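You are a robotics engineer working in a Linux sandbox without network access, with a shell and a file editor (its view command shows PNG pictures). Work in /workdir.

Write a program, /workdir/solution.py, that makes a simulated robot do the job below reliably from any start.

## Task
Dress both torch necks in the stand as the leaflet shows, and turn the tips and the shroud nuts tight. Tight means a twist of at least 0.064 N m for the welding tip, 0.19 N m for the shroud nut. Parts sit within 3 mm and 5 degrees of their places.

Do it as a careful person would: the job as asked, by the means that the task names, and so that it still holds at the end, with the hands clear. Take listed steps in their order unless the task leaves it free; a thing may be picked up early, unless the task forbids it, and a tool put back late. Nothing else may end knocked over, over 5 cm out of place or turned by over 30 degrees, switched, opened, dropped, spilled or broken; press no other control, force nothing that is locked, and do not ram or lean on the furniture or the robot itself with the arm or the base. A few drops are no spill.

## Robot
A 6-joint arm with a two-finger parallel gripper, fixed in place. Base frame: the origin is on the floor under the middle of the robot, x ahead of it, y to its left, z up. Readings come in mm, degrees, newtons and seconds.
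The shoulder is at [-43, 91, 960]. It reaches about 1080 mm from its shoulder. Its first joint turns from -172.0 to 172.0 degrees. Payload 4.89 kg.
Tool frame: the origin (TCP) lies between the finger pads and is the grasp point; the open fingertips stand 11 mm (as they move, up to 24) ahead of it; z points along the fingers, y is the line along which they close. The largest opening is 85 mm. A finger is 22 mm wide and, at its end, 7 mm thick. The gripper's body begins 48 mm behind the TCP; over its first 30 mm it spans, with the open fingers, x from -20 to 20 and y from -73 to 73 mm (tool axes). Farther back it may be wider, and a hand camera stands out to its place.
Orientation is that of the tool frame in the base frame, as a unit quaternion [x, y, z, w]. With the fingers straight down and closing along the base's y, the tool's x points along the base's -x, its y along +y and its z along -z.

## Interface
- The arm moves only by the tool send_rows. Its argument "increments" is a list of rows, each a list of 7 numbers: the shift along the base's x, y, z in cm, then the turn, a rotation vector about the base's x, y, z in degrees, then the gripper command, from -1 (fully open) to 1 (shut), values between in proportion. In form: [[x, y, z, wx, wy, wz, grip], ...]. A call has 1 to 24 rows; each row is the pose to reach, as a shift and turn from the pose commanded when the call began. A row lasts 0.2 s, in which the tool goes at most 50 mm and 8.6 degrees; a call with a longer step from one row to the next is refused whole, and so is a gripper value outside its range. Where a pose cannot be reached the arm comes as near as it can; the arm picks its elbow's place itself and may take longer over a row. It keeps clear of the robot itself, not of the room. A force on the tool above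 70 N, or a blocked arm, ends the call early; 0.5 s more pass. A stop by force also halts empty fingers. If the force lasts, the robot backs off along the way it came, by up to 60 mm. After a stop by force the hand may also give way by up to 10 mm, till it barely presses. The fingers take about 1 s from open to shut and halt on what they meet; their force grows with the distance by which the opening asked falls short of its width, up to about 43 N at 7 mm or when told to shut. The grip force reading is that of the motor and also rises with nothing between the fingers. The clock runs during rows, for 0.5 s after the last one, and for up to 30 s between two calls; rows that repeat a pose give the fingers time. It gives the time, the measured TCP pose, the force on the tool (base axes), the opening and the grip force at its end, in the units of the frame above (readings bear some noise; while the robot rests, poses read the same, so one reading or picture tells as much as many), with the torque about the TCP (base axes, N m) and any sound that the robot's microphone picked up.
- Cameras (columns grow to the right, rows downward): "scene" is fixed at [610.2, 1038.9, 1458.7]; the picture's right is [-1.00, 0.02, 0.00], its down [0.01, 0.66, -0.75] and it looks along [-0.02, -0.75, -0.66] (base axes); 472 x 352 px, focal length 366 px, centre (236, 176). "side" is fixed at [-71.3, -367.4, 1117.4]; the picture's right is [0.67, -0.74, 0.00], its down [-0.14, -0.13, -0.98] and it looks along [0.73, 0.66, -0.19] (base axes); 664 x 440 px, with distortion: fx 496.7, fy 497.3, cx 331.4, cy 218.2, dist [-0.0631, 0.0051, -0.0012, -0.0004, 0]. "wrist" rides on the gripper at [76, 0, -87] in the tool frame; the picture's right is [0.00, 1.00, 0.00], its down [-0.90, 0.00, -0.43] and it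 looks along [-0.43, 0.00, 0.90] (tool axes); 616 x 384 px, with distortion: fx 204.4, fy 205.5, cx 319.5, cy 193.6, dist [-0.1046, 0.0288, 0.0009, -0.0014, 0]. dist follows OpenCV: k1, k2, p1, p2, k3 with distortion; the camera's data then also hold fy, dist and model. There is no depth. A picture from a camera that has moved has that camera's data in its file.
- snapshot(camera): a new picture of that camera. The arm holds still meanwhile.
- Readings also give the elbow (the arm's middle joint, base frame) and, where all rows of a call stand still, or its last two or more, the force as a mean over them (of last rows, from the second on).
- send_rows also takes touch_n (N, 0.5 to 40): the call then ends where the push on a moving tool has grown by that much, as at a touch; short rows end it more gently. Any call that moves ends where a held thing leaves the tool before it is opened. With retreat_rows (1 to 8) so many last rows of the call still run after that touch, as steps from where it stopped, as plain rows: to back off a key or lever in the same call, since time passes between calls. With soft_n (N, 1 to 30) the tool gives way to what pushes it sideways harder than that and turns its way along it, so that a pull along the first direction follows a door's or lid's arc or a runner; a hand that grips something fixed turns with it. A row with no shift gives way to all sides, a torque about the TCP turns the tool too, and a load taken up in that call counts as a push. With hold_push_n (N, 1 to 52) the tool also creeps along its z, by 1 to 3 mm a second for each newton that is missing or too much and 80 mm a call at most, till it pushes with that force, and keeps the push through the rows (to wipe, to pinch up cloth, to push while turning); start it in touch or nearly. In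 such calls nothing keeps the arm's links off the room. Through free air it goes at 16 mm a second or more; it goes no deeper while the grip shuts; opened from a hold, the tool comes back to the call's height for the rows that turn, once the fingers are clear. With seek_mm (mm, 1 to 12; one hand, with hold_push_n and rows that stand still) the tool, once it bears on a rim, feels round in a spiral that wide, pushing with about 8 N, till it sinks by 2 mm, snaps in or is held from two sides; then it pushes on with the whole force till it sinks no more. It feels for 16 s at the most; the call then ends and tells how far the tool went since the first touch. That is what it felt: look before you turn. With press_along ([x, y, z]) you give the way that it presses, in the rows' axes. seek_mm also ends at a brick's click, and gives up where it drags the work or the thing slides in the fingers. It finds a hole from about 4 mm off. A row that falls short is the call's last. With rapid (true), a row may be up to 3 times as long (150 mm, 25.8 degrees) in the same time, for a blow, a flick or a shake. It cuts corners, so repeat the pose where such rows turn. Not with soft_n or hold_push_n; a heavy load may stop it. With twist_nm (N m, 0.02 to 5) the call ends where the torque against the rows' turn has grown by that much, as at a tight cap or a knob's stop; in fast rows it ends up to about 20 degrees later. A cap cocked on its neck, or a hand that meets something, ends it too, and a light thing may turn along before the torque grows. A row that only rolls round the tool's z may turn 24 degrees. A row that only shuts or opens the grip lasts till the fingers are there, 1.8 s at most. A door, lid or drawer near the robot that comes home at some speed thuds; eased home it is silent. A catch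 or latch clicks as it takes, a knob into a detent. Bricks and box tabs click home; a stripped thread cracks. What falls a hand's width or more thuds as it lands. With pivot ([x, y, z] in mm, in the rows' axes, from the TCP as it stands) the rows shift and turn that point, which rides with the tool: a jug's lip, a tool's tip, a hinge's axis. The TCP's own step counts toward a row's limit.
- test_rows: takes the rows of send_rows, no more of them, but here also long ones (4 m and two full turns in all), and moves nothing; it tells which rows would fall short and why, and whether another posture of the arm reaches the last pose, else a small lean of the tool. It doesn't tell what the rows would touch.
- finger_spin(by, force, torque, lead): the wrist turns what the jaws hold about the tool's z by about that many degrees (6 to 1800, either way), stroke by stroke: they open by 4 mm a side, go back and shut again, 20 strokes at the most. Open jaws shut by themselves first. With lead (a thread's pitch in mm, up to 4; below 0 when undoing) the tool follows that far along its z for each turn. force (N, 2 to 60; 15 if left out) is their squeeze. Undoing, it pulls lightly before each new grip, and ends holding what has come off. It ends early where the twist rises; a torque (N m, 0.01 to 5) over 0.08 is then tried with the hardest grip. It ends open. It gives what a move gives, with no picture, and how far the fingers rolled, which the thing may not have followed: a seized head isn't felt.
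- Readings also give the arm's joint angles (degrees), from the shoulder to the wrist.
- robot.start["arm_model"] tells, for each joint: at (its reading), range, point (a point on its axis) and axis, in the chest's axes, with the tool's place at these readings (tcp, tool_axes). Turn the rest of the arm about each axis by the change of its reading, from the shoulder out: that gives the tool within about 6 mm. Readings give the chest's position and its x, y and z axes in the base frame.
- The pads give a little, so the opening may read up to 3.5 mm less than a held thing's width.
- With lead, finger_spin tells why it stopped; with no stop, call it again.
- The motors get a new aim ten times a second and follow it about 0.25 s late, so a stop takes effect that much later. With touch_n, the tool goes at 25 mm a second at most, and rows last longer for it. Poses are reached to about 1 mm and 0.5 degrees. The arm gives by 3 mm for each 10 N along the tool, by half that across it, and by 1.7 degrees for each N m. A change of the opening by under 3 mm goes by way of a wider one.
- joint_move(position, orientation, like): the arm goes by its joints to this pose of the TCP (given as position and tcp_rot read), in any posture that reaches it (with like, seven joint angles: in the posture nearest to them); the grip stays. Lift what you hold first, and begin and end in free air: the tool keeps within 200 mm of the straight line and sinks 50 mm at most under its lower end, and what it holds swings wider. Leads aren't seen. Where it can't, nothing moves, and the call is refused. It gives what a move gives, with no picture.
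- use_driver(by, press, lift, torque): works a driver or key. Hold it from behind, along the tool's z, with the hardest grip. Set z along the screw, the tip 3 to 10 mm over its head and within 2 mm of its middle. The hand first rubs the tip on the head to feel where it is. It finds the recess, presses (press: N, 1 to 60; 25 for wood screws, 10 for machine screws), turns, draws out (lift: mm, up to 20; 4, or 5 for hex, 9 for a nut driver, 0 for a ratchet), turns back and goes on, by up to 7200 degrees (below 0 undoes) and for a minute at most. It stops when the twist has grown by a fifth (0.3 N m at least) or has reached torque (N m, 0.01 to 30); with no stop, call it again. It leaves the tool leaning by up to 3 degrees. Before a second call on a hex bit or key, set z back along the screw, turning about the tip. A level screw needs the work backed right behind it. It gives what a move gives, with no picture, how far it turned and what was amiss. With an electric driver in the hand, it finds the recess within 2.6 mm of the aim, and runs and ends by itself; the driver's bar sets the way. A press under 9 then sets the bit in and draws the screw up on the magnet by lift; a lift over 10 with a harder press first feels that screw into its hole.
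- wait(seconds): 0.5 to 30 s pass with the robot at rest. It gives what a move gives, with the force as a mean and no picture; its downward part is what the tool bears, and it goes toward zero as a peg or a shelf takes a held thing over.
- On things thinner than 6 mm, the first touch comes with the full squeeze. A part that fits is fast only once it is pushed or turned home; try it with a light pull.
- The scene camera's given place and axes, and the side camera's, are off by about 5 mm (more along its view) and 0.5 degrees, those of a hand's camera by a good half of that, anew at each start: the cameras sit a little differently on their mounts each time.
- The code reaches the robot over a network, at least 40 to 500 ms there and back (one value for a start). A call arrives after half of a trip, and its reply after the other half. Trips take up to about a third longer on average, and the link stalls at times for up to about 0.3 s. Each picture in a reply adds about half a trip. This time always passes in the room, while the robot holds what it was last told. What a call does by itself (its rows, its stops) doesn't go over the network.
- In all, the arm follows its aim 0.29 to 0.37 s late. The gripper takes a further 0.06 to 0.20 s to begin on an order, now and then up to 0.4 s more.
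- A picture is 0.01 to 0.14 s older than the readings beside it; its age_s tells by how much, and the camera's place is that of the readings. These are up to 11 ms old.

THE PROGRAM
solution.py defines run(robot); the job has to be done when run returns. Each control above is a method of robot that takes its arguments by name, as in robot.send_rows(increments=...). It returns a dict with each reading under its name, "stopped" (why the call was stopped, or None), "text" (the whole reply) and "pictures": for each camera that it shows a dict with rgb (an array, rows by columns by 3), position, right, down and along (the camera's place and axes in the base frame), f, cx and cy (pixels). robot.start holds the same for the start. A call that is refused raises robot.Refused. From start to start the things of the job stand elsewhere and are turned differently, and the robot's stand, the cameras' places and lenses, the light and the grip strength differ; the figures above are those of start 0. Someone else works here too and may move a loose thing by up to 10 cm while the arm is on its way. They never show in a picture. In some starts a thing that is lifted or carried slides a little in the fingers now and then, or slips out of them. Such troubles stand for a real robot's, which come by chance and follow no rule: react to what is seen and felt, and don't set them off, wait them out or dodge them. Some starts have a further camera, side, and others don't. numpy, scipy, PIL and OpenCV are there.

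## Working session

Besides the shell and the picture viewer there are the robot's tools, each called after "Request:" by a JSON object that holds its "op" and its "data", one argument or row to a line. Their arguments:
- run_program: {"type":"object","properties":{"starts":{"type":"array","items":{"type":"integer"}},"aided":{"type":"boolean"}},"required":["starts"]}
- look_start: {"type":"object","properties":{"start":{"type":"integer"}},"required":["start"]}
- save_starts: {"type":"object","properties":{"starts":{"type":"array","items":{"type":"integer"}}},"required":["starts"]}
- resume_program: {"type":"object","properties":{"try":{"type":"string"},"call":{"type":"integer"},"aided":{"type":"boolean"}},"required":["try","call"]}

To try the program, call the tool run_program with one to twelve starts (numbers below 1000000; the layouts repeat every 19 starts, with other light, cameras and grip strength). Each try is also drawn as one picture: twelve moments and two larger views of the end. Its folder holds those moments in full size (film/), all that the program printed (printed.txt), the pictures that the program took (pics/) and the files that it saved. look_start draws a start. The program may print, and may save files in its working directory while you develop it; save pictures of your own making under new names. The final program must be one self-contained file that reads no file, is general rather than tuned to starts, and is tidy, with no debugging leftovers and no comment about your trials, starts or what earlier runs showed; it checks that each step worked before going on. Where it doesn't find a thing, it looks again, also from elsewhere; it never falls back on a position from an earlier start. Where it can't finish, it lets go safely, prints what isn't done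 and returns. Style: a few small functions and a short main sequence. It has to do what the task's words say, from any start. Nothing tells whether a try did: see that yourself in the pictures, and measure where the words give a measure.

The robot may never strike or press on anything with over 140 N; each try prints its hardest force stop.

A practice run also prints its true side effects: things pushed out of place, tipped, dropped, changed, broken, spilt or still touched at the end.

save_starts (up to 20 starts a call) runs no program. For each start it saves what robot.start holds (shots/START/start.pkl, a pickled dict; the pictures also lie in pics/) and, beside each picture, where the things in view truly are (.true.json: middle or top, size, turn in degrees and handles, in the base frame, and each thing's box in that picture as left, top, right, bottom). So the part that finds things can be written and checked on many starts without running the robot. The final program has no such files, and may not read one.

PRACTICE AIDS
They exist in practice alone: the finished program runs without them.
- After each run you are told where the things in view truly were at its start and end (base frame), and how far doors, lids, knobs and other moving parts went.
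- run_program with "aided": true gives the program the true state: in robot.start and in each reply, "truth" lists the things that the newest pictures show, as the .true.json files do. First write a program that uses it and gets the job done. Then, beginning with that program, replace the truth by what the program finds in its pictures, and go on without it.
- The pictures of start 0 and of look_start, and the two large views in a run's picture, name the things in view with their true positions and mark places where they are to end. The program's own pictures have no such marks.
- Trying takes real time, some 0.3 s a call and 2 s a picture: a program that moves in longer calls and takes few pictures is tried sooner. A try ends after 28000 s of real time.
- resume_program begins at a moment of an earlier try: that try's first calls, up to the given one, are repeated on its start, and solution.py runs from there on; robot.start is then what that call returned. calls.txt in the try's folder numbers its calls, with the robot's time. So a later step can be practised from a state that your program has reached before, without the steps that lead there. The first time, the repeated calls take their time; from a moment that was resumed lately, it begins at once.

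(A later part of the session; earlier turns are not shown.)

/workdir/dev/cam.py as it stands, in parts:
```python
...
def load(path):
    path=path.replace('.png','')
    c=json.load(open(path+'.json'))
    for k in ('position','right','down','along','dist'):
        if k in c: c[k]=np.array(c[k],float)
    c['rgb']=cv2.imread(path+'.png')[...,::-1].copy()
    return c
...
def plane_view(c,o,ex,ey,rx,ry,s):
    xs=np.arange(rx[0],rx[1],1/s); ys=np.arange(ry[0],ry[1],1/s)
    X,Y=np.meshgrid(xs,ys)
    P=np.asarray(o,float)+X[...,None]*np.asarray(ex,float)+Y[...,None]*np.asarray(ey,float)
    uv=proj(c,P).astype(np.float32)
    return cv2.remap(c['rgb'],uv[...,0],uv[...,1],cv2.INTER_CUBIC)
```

View /tmp/a.png

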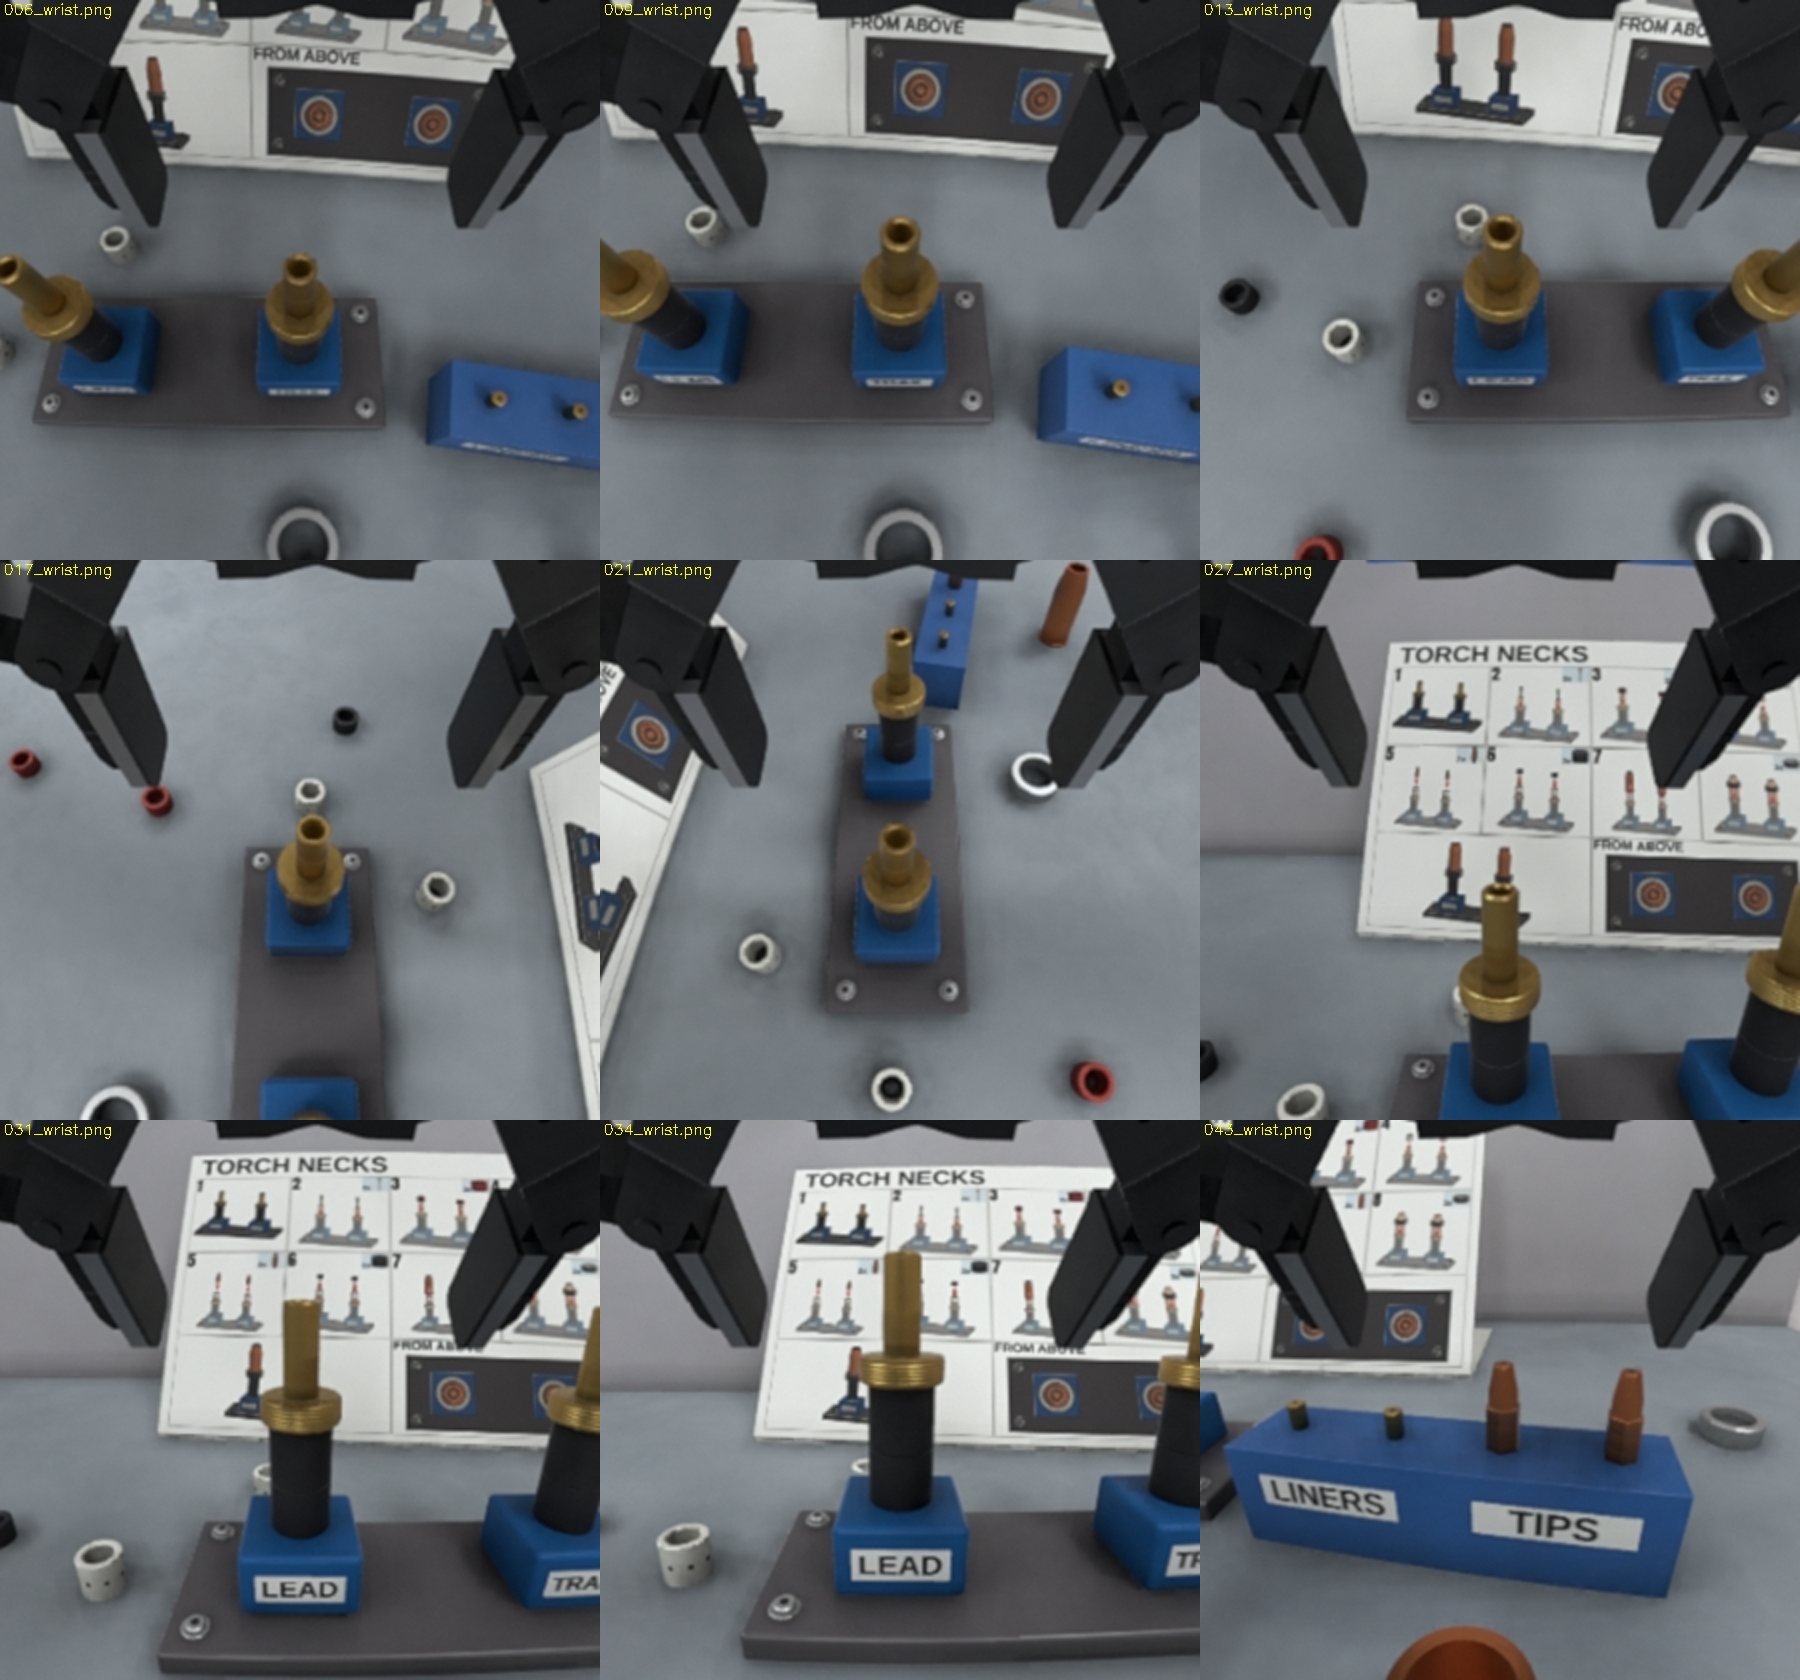

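View /tmp/b.png

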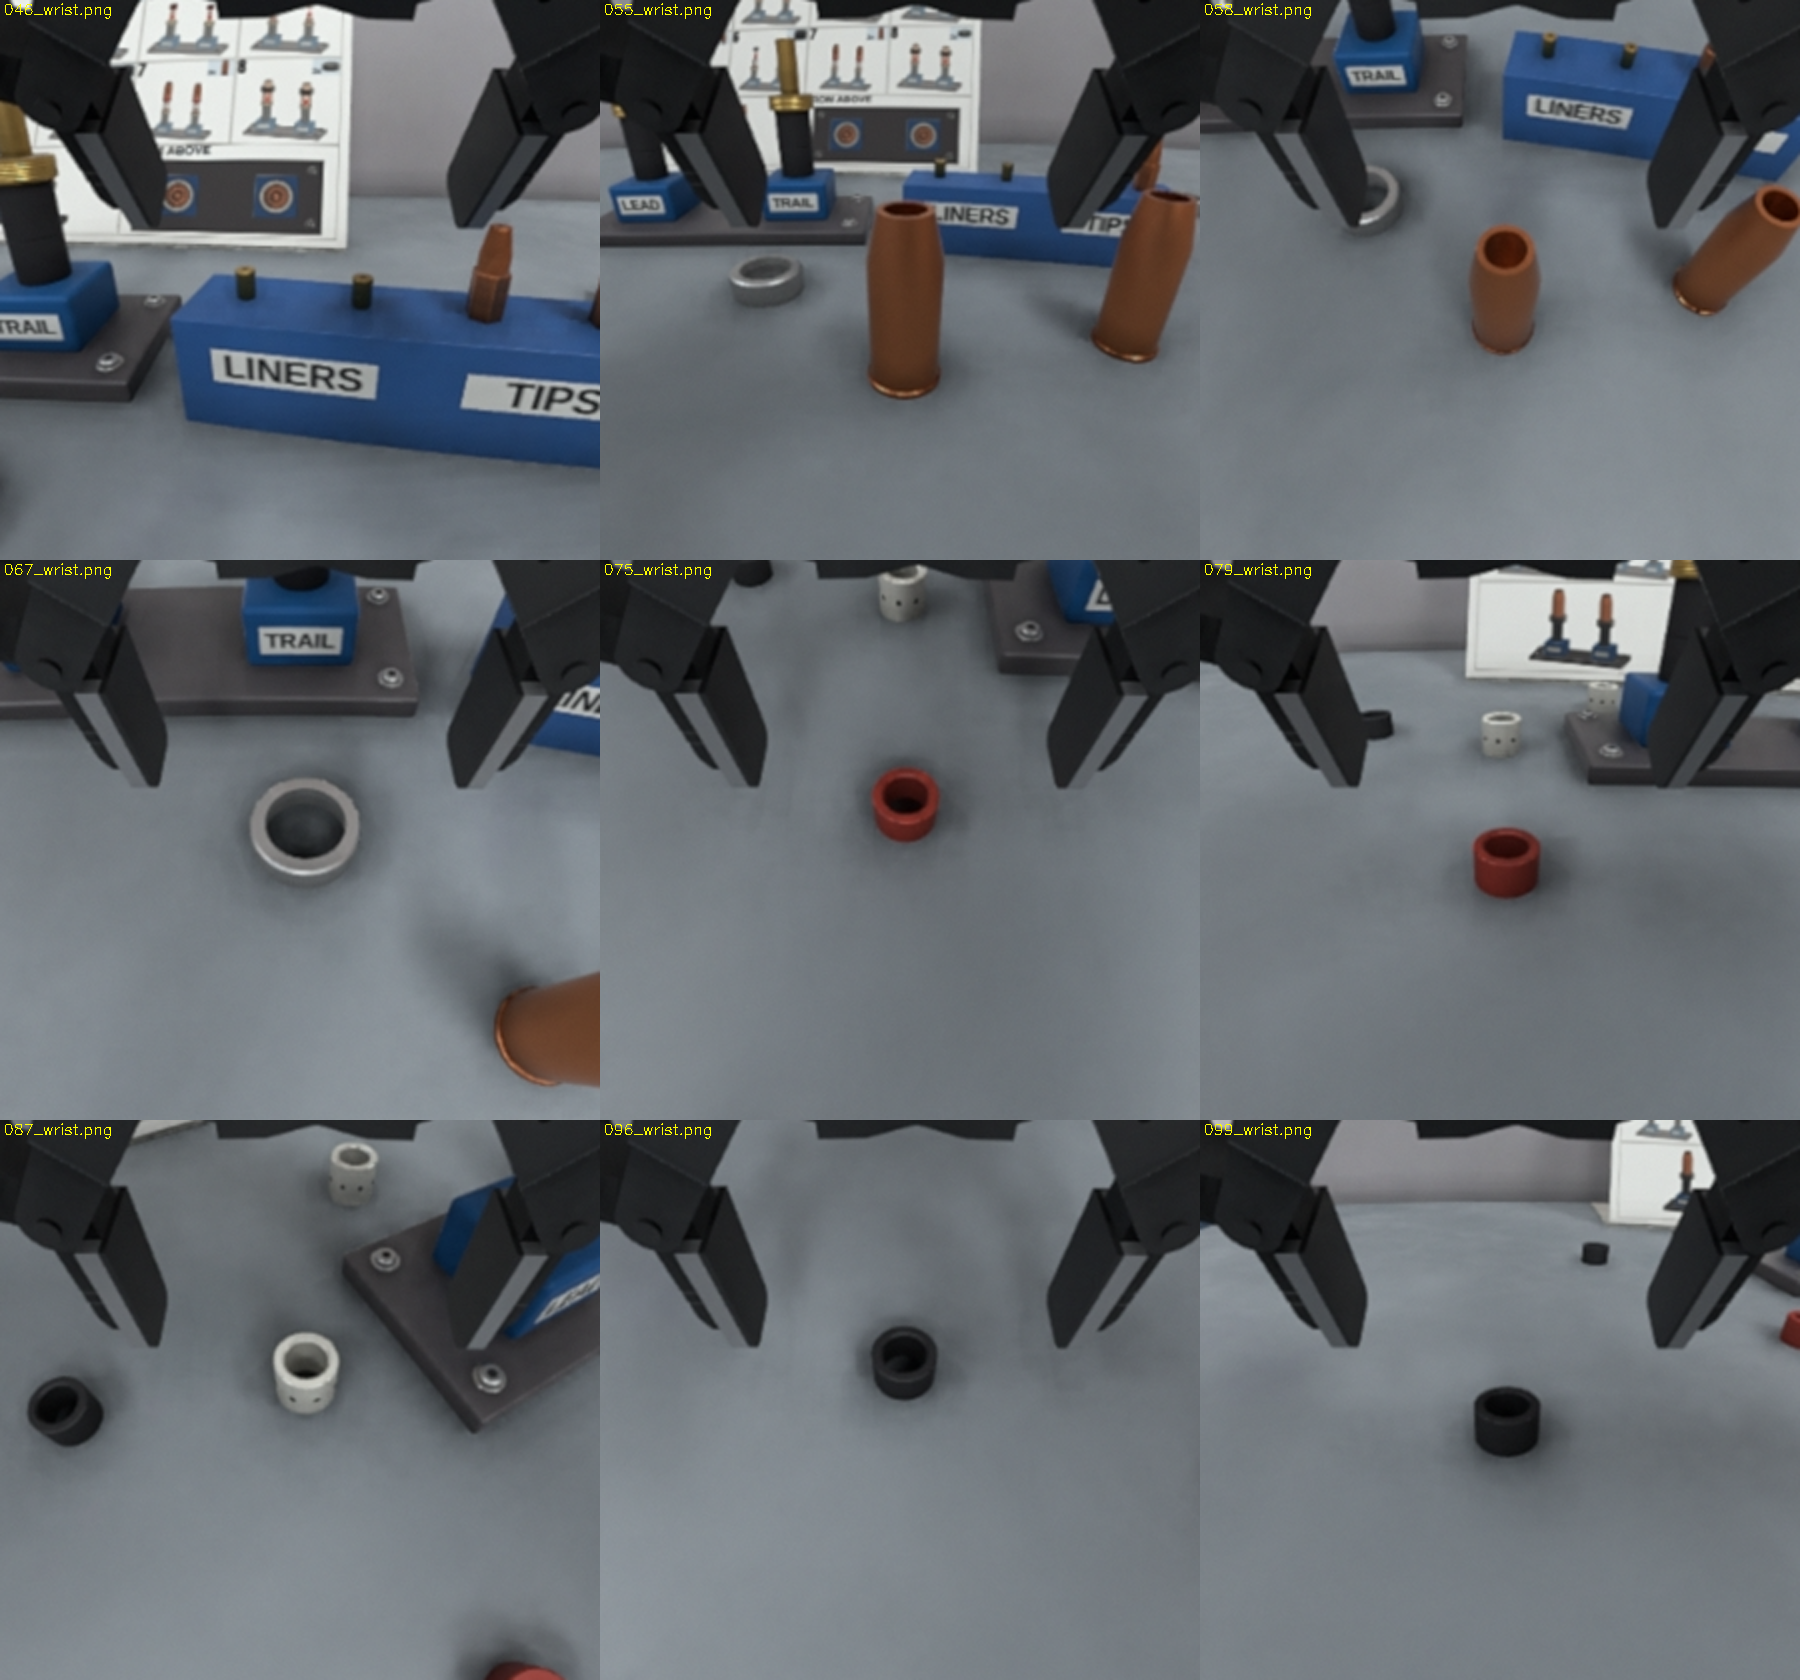

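```bash
cd /workdir/dev; cat > m1.py <<'E'
from cam import *
P='../runs/004_start0/pics/'
def grid(im,rx,ry,s,step=10):
    im=im.copy()
    for x in np.arange(np.ceil(rx[0]/step)*step,rx[1],step):
        u=int((x-rx[0])*s); cv2.line(im,(u,0),(u,8),(255,255,0),1); cv2.putText(im,str(int(x)),(u-8,20),0,0.35,(255,255,0),1)
    for y in np.arange(np.ceil(ry[0]/step)*step,ry[1],step):
        v=int((y-ry[0])*s); cv2.line(im,(0,v),(im.shape[1],v),(0,255,0),1) if False else cv2.line(im,(0,v),(25,v),(255,255,0),1); cv2.putText(im,str(int(-y)),(28,v+4),0,0.35,(255,255,0),1)
    return im
def vert(n,xy,rx=(-30,30),rz=(735,885),s=7):
    c=load(P+n+'_wrist') if isinstance(n,str) else n
    d=np.array(xy)-c['position'][:2]; d/=np.linalg.norm(d)
    ry=(-rz[1],-rz[0])
    return grid(plane_view(c,[xy[0],xy[1],0],[d[1],-d[0],0],[0,0,-1],rx,ry,s),rx,ry,s)
if __name__=='__main__':
    ims=[vert('034',(816,358)),vert('031',(816,358)),vert('043',(768,44)),vert('046',(776,89)),vert('055',(637,158))]
    cv2.imwrite('/tmp/a.png',np.hstack(ims)[...,::-1])
    c=load(P+'121_wrist'); cv2.imwrite('/tmp/b.png',cv2.resize(c['rgb'][::-1,::-1,::-1][40:300,130:520],None,fx=4,fy=4,interpolation=cv2.INTER_CUBIC))
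E
python3 m1.py
```

```text
(no output)
```

View /tmp/a.png

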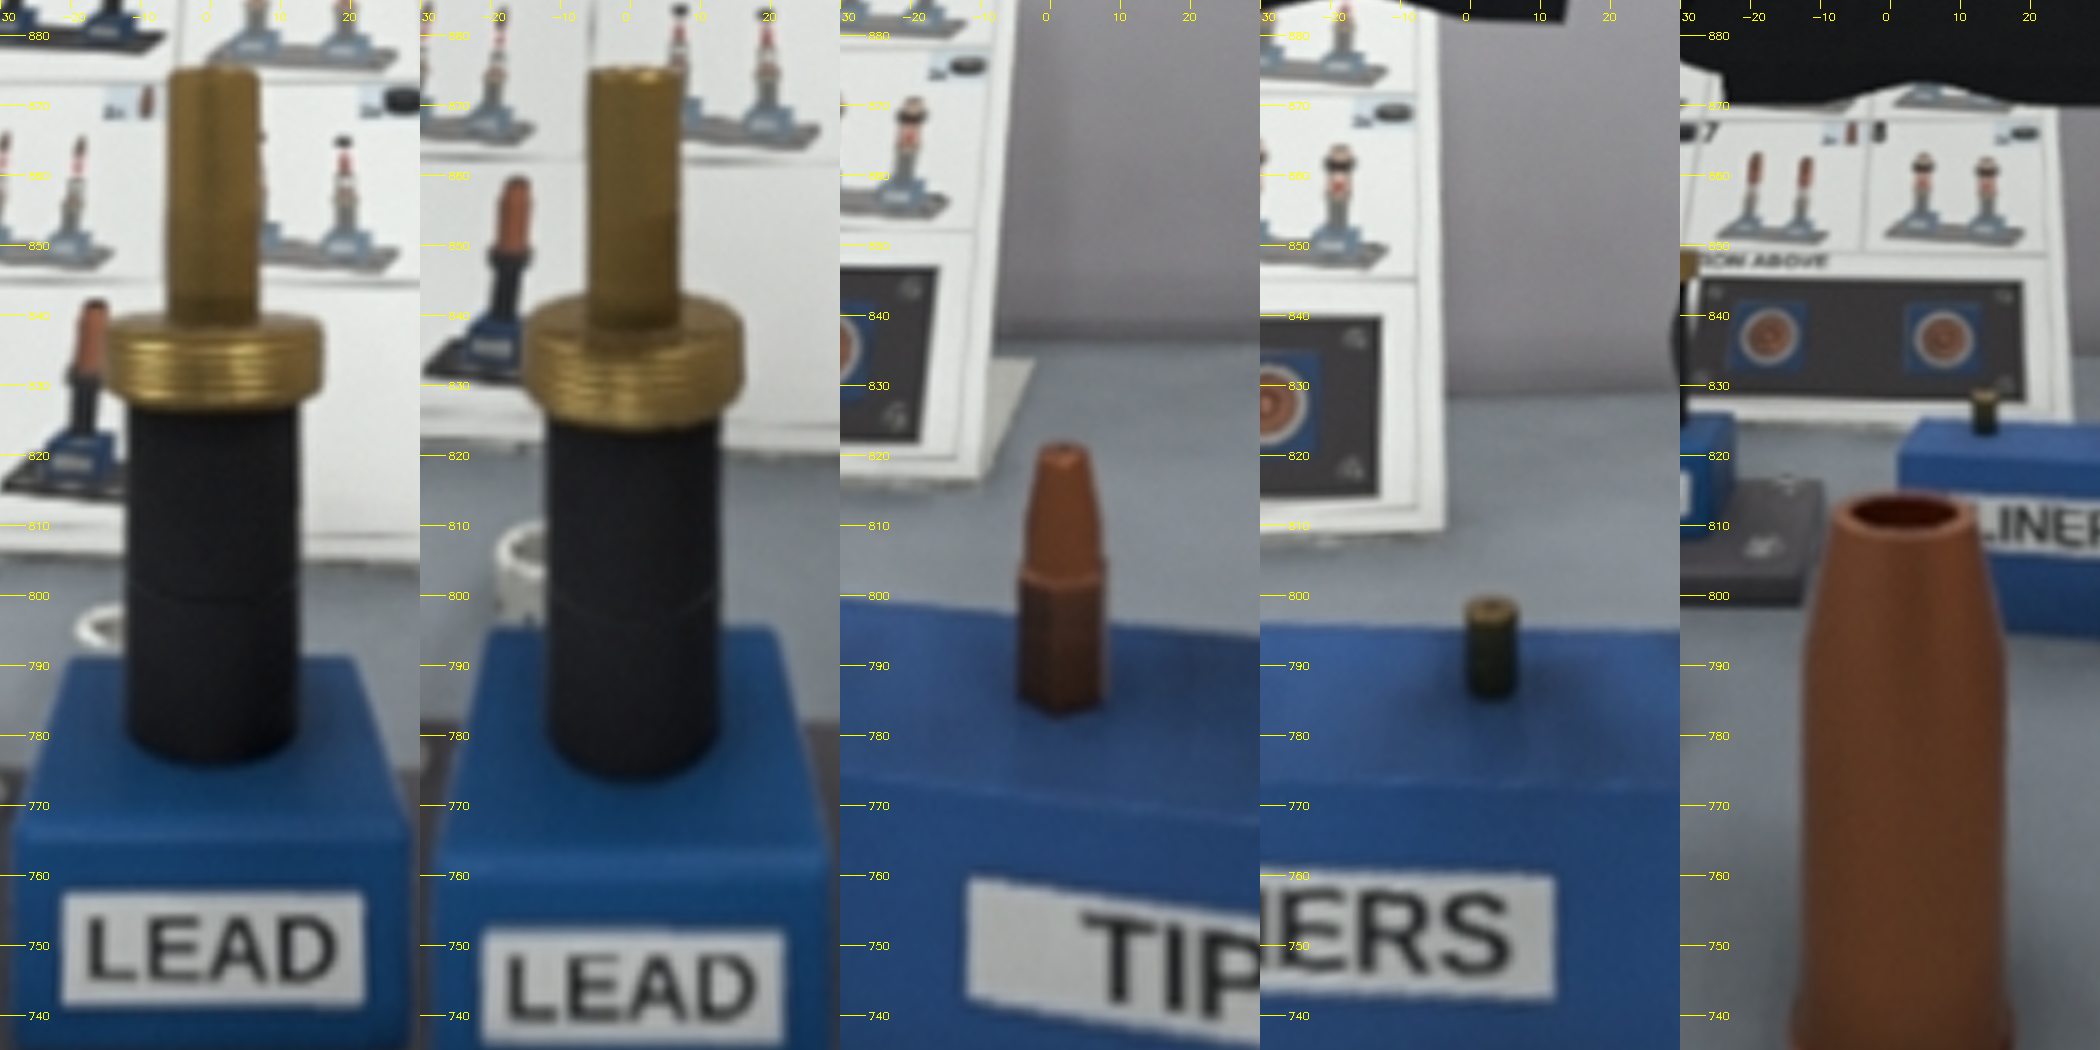

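```bash
cd /workdir/dev; cat > lay.py <<'E'
import pickle, json, numpy as np, cv2
from cam import *
def truth(s):
    T={}
    d=pickle.load(open(f'../shots/{s}/start.pkl','rb'))
    for c in d['pictures']:
        for t in json.load(open(f'../shots/{s}/pics/000_{c}.true.json'))['things']:
            T[(t['name'],tuple(t['centre']))]=t
    return d,list(T.values())
if __name__=='__main__':
    ims=[]
    for s in range(19):
        d,T=truth(s)
        a=np.array(d['arm_model']['point'][0][:2])
        r=sorted([(round(float(np.linalg.norm(np.array(t['centre'][:2])-a))),t['name'][:9]) for t in T])
        L=[t for t in T if t['name'] not in('neck liner','welding tip','tip holder')]
        md=min(np.linalg.norm(np.subtract(u['centre'][:2],v['centre'][:2])) for i,u in enumerate(L) for v in L[:i])
        print(s,a,r[0],r[-3:],round(md), 'y',min(t['centre'][1] for t in T),max(t['centre'][1] for t in T))
        c=d['pictures']['scene']
        ims.append(plane_view(c,[0,0,742],[0,-1,0],[-1,0,0],(-850,850),(-1350,-300),0.28))
    ims.append(np.zeros_like(ims[0]))
    cv2.imwrite('/tmp/a.png',np.vstack([np.hstack(ims[i:i+4]) for i in range(0,20,4)])[...,::-1])
E
python3 lay.py
```

```text
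0 [60.  0.] (598, 'gas shrou') [(889, 'gas diffu'), (930, 'gas diffu'), (959, 'spatter g')] 87 y -111.0 614.0
1 [60.  0.] (580, 'shroud nu') [(781, 'welding t'), (840, 'gas diffu'), (849, 'gas diffu')] 55 y -168.0 436.0
2 [60.  0.] (520, 'shroud nu') [(810, 'insulator'), (828, 'gas diffu'), (957, 'spatter g')] 58 y 43.0 624.0
3 [60.  0.] (509, 'gas shrou') [(878, 'welding t'), (890, 'spatter g'), (1022, 'insulator')] 96 y -255.0 488.0
4 [60.  0.] (477, 'gas shrou') [(884, 'gas diffu'), (937, 'spatter g'), (993, 'gas diffu')] 72 y -4.0 702.0
5 [60.  0.] (601, 'shroud nu') [(857, 'gas diffu'), (869, 'spatter g'), (899, 'insulator')] 43 y -180.0 578.0
6 [60.  0.] (559, 'gas diffu') [(803, 'insulator'), (842, 'insulator'), (859, 'shroud nu')] 59 y -153.0 533.0
7 [60.  0.] (446, 'shroud nu') [(864, 'gas shrou'), (922, 'gas diffu'), (952, 'spatter g')] 74 y -24.0 703.0
8 [60.  0.] (594, 'shroud nu') [(834, 'insulator'), (869, 'gas diffu'), (916, 'gas shrou')] 76 y -190.0 409.0
9 [60.  0.] (595, 'spatter g') [(872, 'gas diffu'), (896, 'gas diffu'), (911, 'insulator')] 68 y -88.0 459.0
10 [60.  0.] (552, 'shroud nu') [(906, 'insulator'), (907, 'spatter g'), (946, 'gas diffu')] 57 y -78.0 655.0
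11 [60.  0.] (568, 'gas shrou') [(855, 'insulator'), (924, 'shroud nu'), (993, 'insulator')] 52 y -647.0 59.0
12 [60.  0.] (538, 'gas shrou') [(823, 'spatter g'), (855, 'gas diffu'), (985, 'gas diffu')] 64 y -46.0 646.0
13 [60.  0.] (367, 'shroud nu') [(735, 'insulator'), (753, 'spatter g'), (777, 'gas diffu')] 87 y -116.0 558.0
14 [60.  0.] (548, 'shroud nu') [(925, 'gas diffu'), (947, 'spatter g'), (1026, 'insulator')] 80 y -25.0 622.0
15 [60.  0.] (580, 'gas shrou') [(839, 'shroud nu'), (853, 'insulator'), (974, 'spatter g')] 55 y -115.0 629.0
16 [60.  0.] (465, 'shroud nu') [(817, 'insulator'), (822, 'insulator'), (914, 'spatter g')] 75 y -130.0 653.0
17 [60.  0.] (618, 'gas shrou') [(903, 'insulator'), (957, 'spatter g'), (1005, 'spatter g')] 89 y -650.0 -163.0
18 [60.  0.] (493, 'shroud nu') [(755, 'spatter g'), (806, 'gas diffu'), (829, 'gas diffu')] 50 y -103.0 485.0
```

View /tmp/a.png

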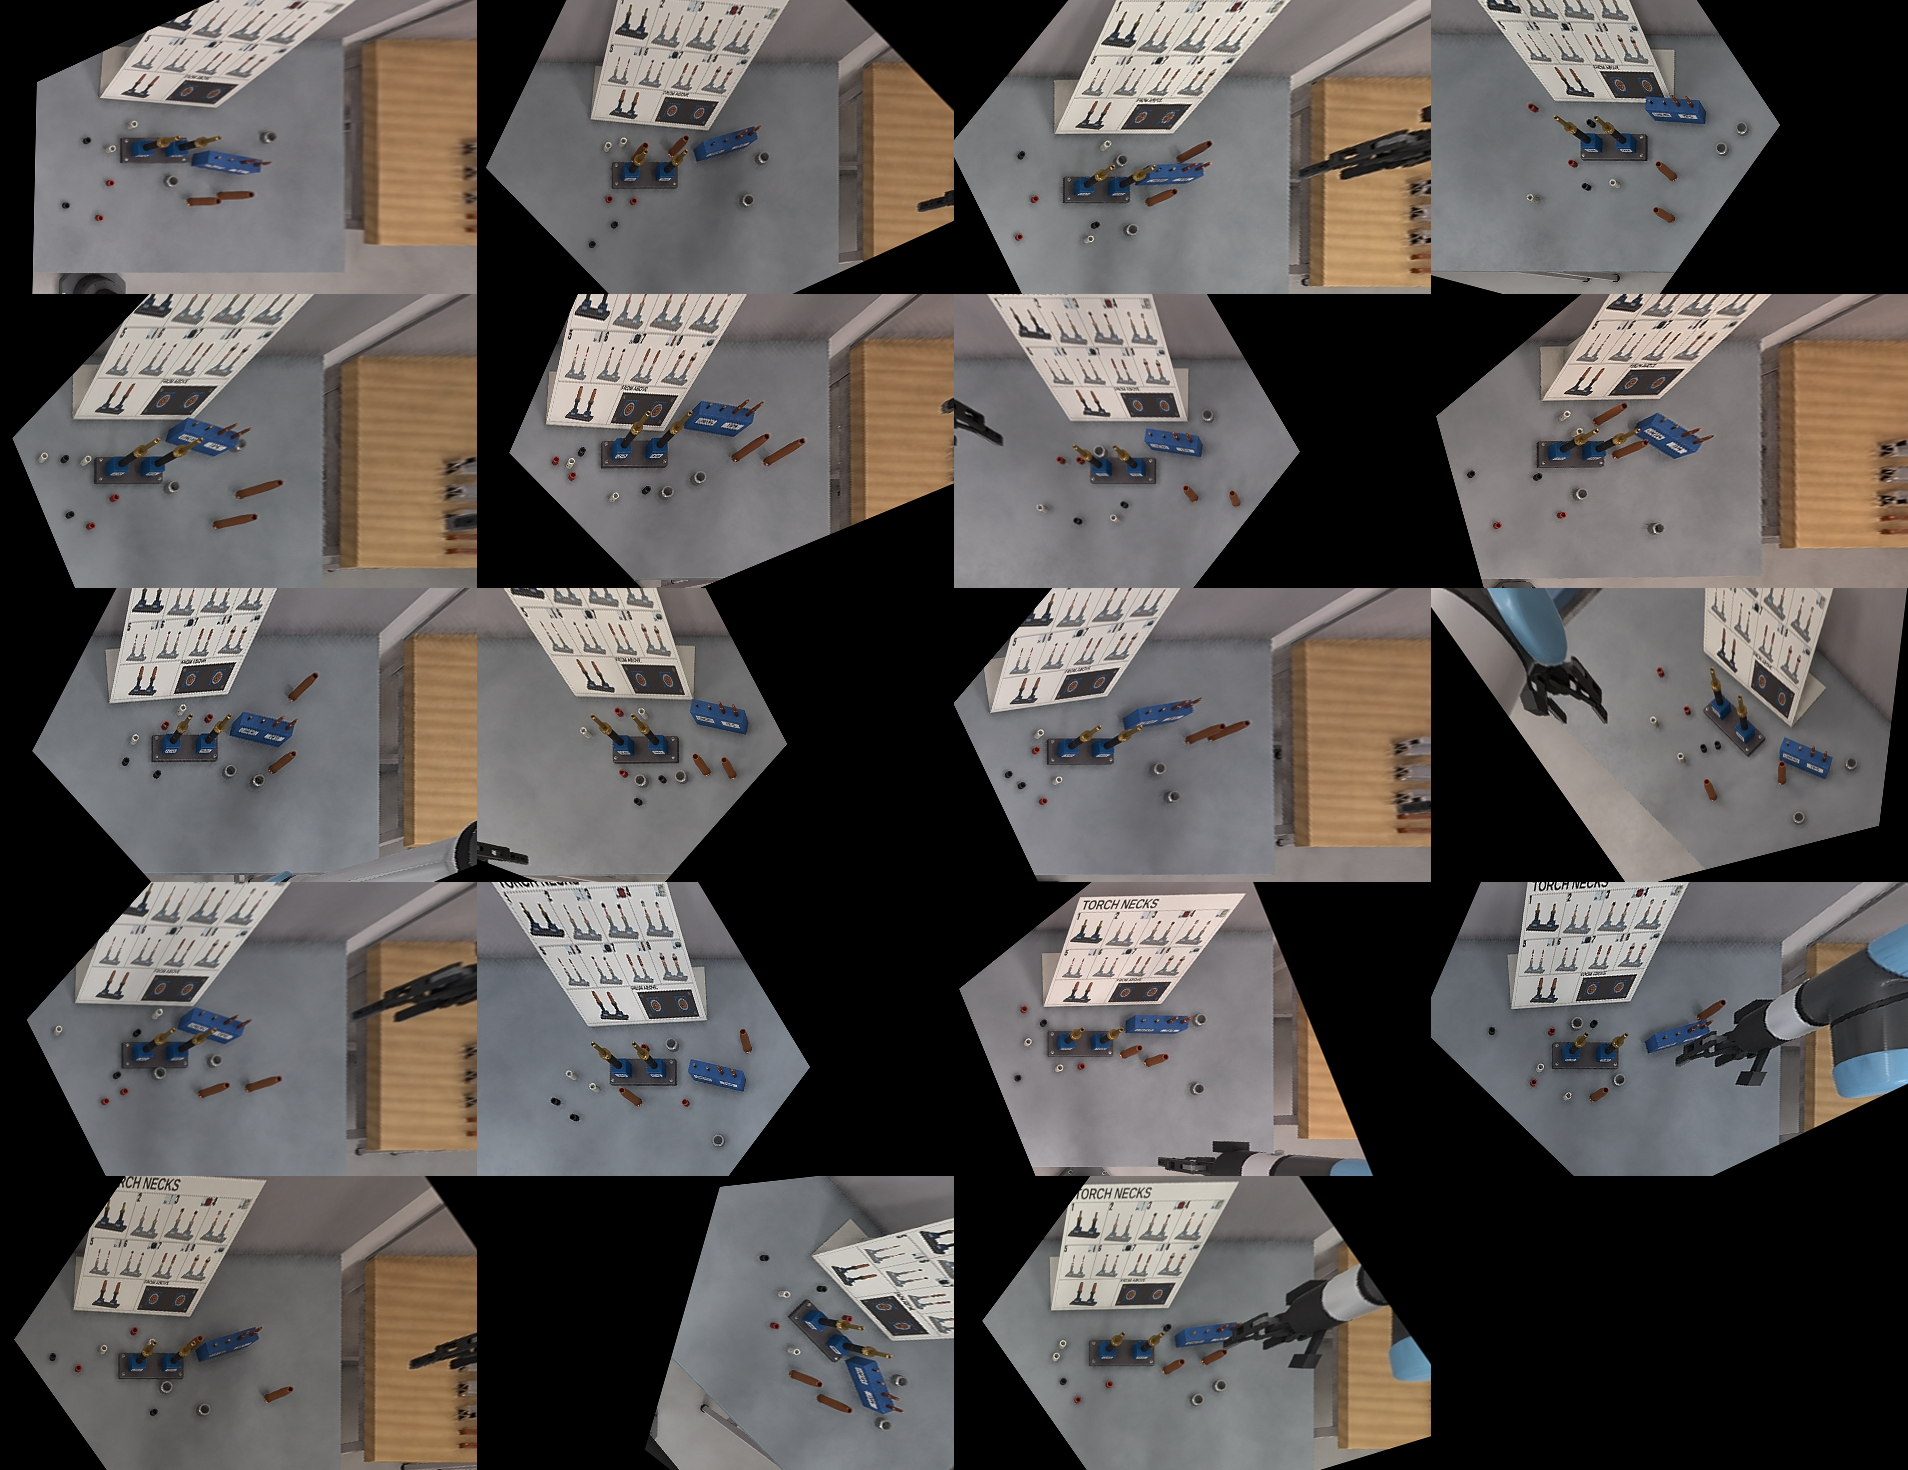

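```bash
cd /workdir; cat > solution.py <<'E'
import numpy as np
from scipy.spatial.transform import Rotation as Rot

def run(robot):
    st={'r':robot.start}
    def go(p,R,grip=-1,hold=0):
        p=np.array(p,float)
        while True:
            r=st['r']
            d=p-r['position']; rv=(R*Rot.from_quat(r['tcp_rot']).inv()).as_rotvec(degrees=True)
            n=int(max(np.linalg.norm(d)/40,np.linalg.norm(rv)/8))+1
            k=min(n,20)
            rows=[list(d*(i+1)/n/10)+list(rv*(i+1)/n)+[grip] for i in range(k)]
            st['r']=robot.send_rows(increments=rows+rows[-1:]*hold)
            if k==n: break
        return st['r']
    D=Rot.from_quat([0,1,0,0])
    def T(t,yaw=0): return Rot.from_euler('z',yaw,degrees=True)*Rot.from_euler('y',-t,degrees=True)*D
    c=robot.start['pictures']['side']
    P=c['position']+420*c['along']; P[2]=1030
    P=np.array([330.,-110,1030])
    go([400,100,1100],D)
    a=np.degrees(np.arctan2(*(P-c['position'])[[1,0]]))
    for yaw in (a,a-90):
        for g in (-1,-0.2,0.3,1):
            go(P,T(0,yaw),g,6); r=go(P,T(0,yaw),g,3)
            print(yaw,g,r['position'],r['tcp_rot'],r['grip_width'],r['grasp_force'])
            robot.snapshot(camera='side')
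            if yaw==a: robot.snapshot(camera='wrist')
    for P in ([816,238,950],[700,456,800],[816,358,930]):
        go([P[0],P[1],1000],D,-1)
        for i in range(5):
            r=go(P,D,-1); r2=robot.wait(seconds=0.5); st['r']=r2
            print(P,np.round(np.subtract(r['position'],P),1),np.round(np.subtract(r2['position'],P),1),r2['tcp_rot'],r['contact_force'],r2['contact_force'],r2['moment'])
        for i in range(4):
            r=go(np.add(P,[0,0,-5*i]),D,-1,1); print('down',np.round(np.subtract(r['position'],P),1),r['tcp_rot'])
        go([P[0],P[1],1000],D,-1)
    print(robot.test_rows(increments=[[25,0,-20,0,0,0,-1]]))
    print(robot.test_rows(increments=[[5,0,-10,0,0,0,-1]]))
E
```

```text
(no output)
```

Request:
{"op": "run_program", "data": {
  "starts": [0]
}}

```text
start 0: the program ran to its end; ended at 106 s after 79 calls; force stops 0; side effects: none; picture: runs/005_start0/film.png
truly, at the start (base frame, mm): neck liner middle [783.0, 133.0, 772.0], turned -100.0 degrees; insulator ring middle [703.0, 456.0, 747.0], turned -88.0 degrees; gas diffuser middle [823.0, 457.0, 750.0], turned 125.0 degrees; spatter guard middle [623.0, 614.0, 747.0], turned 158.0 degrees; gas shroud middle [658.0, 51.0, 776.0], turned 113.0 degrees; neck liner middle [776.0, 89.0, 772.0], turned -100.0 degrees; insulator ring middle [579.0, 495.0, 747.0], turned -117.0 degrees; gas diffuser middle [909.0, 380.0, 750.0], turned -148.0 degrees; spatter guard middle [854.0, 538.0, 747.0], turned -115.0 degrees; gas shroud middle [637.0, 158.0, 776.0], turned 102.0 degrees; welding tip middle [768.0, 44.0, 802.0], turned -10.0 degrees; shroud nut middle [710.0, 238.0, 748.0], turned -173.0 degrees; welding tip middle [760.0, 0.0, 802.0], turned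 -10.0 degrees; shroud nut middle [867.0, -111.0, 748.0], turned -176.0 degrees
truly, at the end (base frame, mm): neck liner middle [783.0, 133.0, 772.0], turned -100.0 degrees; insulator ring middle [703.0, 456.0, 747.0], turned -88.0 degrees; gas diffuser middle [823.0, 457.0, 750.0], turned 125.0 degrees; spatter guard middle [623.0, 614.0, 747.0], turned 158.0 degrees; gas shroud middle [658.0, 51.0, 776.0], turned 113.0 degrees; neck liner middle [776.0, 89.0, 772.0], turned -100.0 degrees; insulator ring middle [579.0, 495.0, 747.0], turned -117.0 degrees; gas diffuser middle [909.0, 380.0, 750.0], turned -148.0 degrees; spatter guard middle [854.0, 538.0, 747.0], turned -115.0 degrees; gas shroud middle [637.0, 158.0, 776.0], turned 102.0 degrees; welding tip middle [768.0, 44.0, 802.0], turned -10.0 degrees; shroud nut middle [710.0, 238.0, 748.0], turned -173.0 degrees; welding tip middle [760.0, 0.0, 802.0], turned -10.0 degrees; shroud nut middle [867.0, -111.0, 748.0], turned -176.0 degrees; leaflet middle [1088.0, 273.0, 873.0], turned -95.0 degrees; tip holder middle [772.0, 67.0, 764.0], turned -100.0 degrees
 950] [0.  0.4 0. ] [0.1 0.4 0.1] [-0.002, 1.0, -0.002, -0.001] [0.5, 0.4, 0.4] [-0.2, -0.1, 0.4] [0.01, -0.02, -0.04]
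down [0.1 0.4 0.1] [-0.002, 1.0, -0.002, -0.001]
down [ 0.  -0.6 -5.2] [0.002, 1.0, 0.004, -0.001]
down [-0.2 -0.4 -9.5] [0.003, 1.0, -0.002, 0.003]
down [ -0.2   0.9 -15.3] [-0.002, 1.0, -0.002, -0.002]
[700, 456, 800] [1.4 0.2 0.4] [1.1 0.3 0. ] [-0.001, 1.0, -0.003, -0.002] [0.1, 0.0, -0.2] [0.3, 0.3, 0.2] [-0.02, 0.01, -0.01]
[700, 456, 800] [-0.2  0.3 -0.1] [-0.1  0.3  0. ] [-0.001, 1.0, 0.002, -0.003] [0.4, -0.8, 0.5] [0.4, 0.7, 1.2] [-0.01, 0.01, 0.01]
[700, 456, 800] [-0.3  0.3 -0.1] [-0.3  0.3  0. ] [-0.001, 1.0, 0.002, 0.002] [-0.5, -0.1, -0.6] [-0.3, -0.4, 0.2] [0.0, 0.02, 0.0]
[700, 456, 800] [-0.5 -0.6 -0.1] [-0.6 -0.5 -0.1] [0.004, 1.0, -0.003, 0.002] [-0.4, -0.6, 0.2] [-0.4, -0.3, -0.7] [-0.01, 0.0, 0.0]
[700, 456, 800] [1.  0.4 0.2] [0.9 0.3 0.1] [-0.001, 1.0, 0.002, -0.003] [0.4, -0.2, 0.5] [-0.1, 0.0, 0.7] [0.04, 0.01, 0.0]
down [-0.4  0.  -0.1] [-0.001, 1.0, -0.003, 0.002]
down [-0.4  0.  -5.3] [-0.001, 1.0, 0.002, 0.002]
down [  0.5  -0.2 -10.5] [-0.001, 1.0, 0.002, -0.003]
down [ -0.1   0.  -14.1] [0.003, 1.0, -0.002, 0.002]
[816, 358, 930] [ 0.1 -0.7  1.2] [ 0.2 -0.6  1.4] [0.002, 1.0, 0.0, 0.002] [0.5, 0.0, 0.6] [-0.3, 0.2, -0.4] [-0.02, 0.0, -0.04]
[816, 358, 930] [ 0.3  0.6 -0.6] [ 0.3  0.5 -0.8] [-0.003, 1.0, 0.0, -0.003] [-0.2, -0.9, -0.5] [0.1, 0.0, 0.2] [0.01, -0.04, -0.02]
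[816, 358, 930] [-0.7 -0.6  0.2] [-0.7 -0.5  0.2] [0.002, 1.0, 0.0, 0.002] [-0.4, 0.1, -0.3] [1.6, 0.1, 0.3] [-0.01, 0.02, -0.02]
[816, 358, 930] [ 0.5  0.6 -0.3] [ 0.4  0.6 -0.3] [-0.002, 1.0, 0.0, -0.001] [-1.0, 0.3, -0.5] [0.0, -0.1, -0.3] [0.01, 0.01, 0.01]
[816, 358, 930] [ 0.5 -0.4 -0.3] [ 0.5 -0.4 -0.2] [-0.002, 1.0, 0.0, -0.001] [0.4, 0.0, 0.0] [-0.2, -0.2, -0.3] [-0.01, 0.01, -0.02]
down [-0.5 -0.2 -0.4] [0.003, 1.0, 0.0, -0.001]
down [-0.6  0.6 -4.4] [0.003, 1.0, 0.0, 0.003]
down [ 0.4 -0.3 -9.5] [-0.002, 1.0, 0.0, -0.001]
down [ -0.8  -0.4 -15.8] [-0.002, 1.0, 0.0, -0.002]
{'stopped': None, 'text': 'would fall short: row 1 (row 1: joint 3 at its end (1 is at the shoulder); short by 236.0 mm and 0.0 degrees; no clear posture reaches the last pose from here)', 'would fall short': 'row 1 (row 1: joint 3 at its end (1 is at the shoulder); short by 236.0 mm and 0.0 degrees; no clear posture reaches the last pose from here)', 'pictures': {}}
{'stopped': None, 'text': 'every row is in reach', 'every row is in reach': '', 'pictures': {}}
```

```bash
cd /workdir; head -8 runs/005_start0/printed.txt; ls runs/005_start0/pics/*.png | xargs -n1 basename | tr '\n' ' '; cd dev; cat > m2.py <<'E'
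from m1 import *
import glob
f=sorted(glob.glob('../runs/005_start0/pics/*side.png'))[1:]
ims=[]
for i,n in enumerate(f):
    c=load(n)
    d=np.array([330,-110.])-c['position'][:2]; d/=np.linalg.norm(d)
    rx=(-85,85) if i<4 else (-125,125); ry=(-220,40)
    im=plane_view(c,[330,-110,1030],[d[1],-d[0],0],[0,0,-1],rx,ry,3)
    im=(255*(im/255.)**0.6).astype(np.uint8)
    ims.append(grid(im,rx,ry,3,20))
a=np.hstack(ims[:4]); b=np.hstack([ims[4],ims[7]]); b=np.pad(b,((0,0),(0,a.shape[1]-b.shape[1]),(0,0)))
cv2.imwrite('/tmp/a.png',np.vstack([a,b])[...,::-1])
E
python3 m2.py
```

```text
32.67673763309352 -1 [329.8, -109.7, 1030.7] [-0.282, 0.959, -0.003, -0.003] 84.9 0.1
32.67673763309352 -0.2 [329.6, -109.9, 1029.9] [-0.279, 0.96, 0.0, 0.003] 51.1 0.1
32.67673763309352 0.3 [329.7, -109.9, 1029.9] [-0.283, 0.959, 0.001, -0.001] 30.3 0.1
32.67673763309352 1 [330.8, -109.9, 1029.8] [-0.279, 0.96, 0.0, 0.003] 0.0 32.1
-57.32326236690648 -1 [328.9, -110.5, 1030.2] [0.48, 0.877, -0.001, -0.001] 84.6 0.0
-57.32326236690648 -0.2 [329.7, -109.4, 1029.8] [0.476, 0.879, 0.0, 0.003] 50.7 0.1
-57.32326236690648 0.3 [329.7, -109.7, 1030.0] [0.481, 0.877, -0.001, -0.001] 30.2 0.0
-57.32326236690648 1 [329.9, -110.8, 1030.3] [0.477, 0.879, 0.002, -0.003] 0.2 34.3
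000_scene.png 000_side.png 000_wrist.png 005_side.png 006_wrist.png 010_side.png 011_wrist.png 014_side.png 015_wrist.png 019_side.png 020_wrist.png 024_side.png 028_side.png 031_side.png 035_side.png 
```

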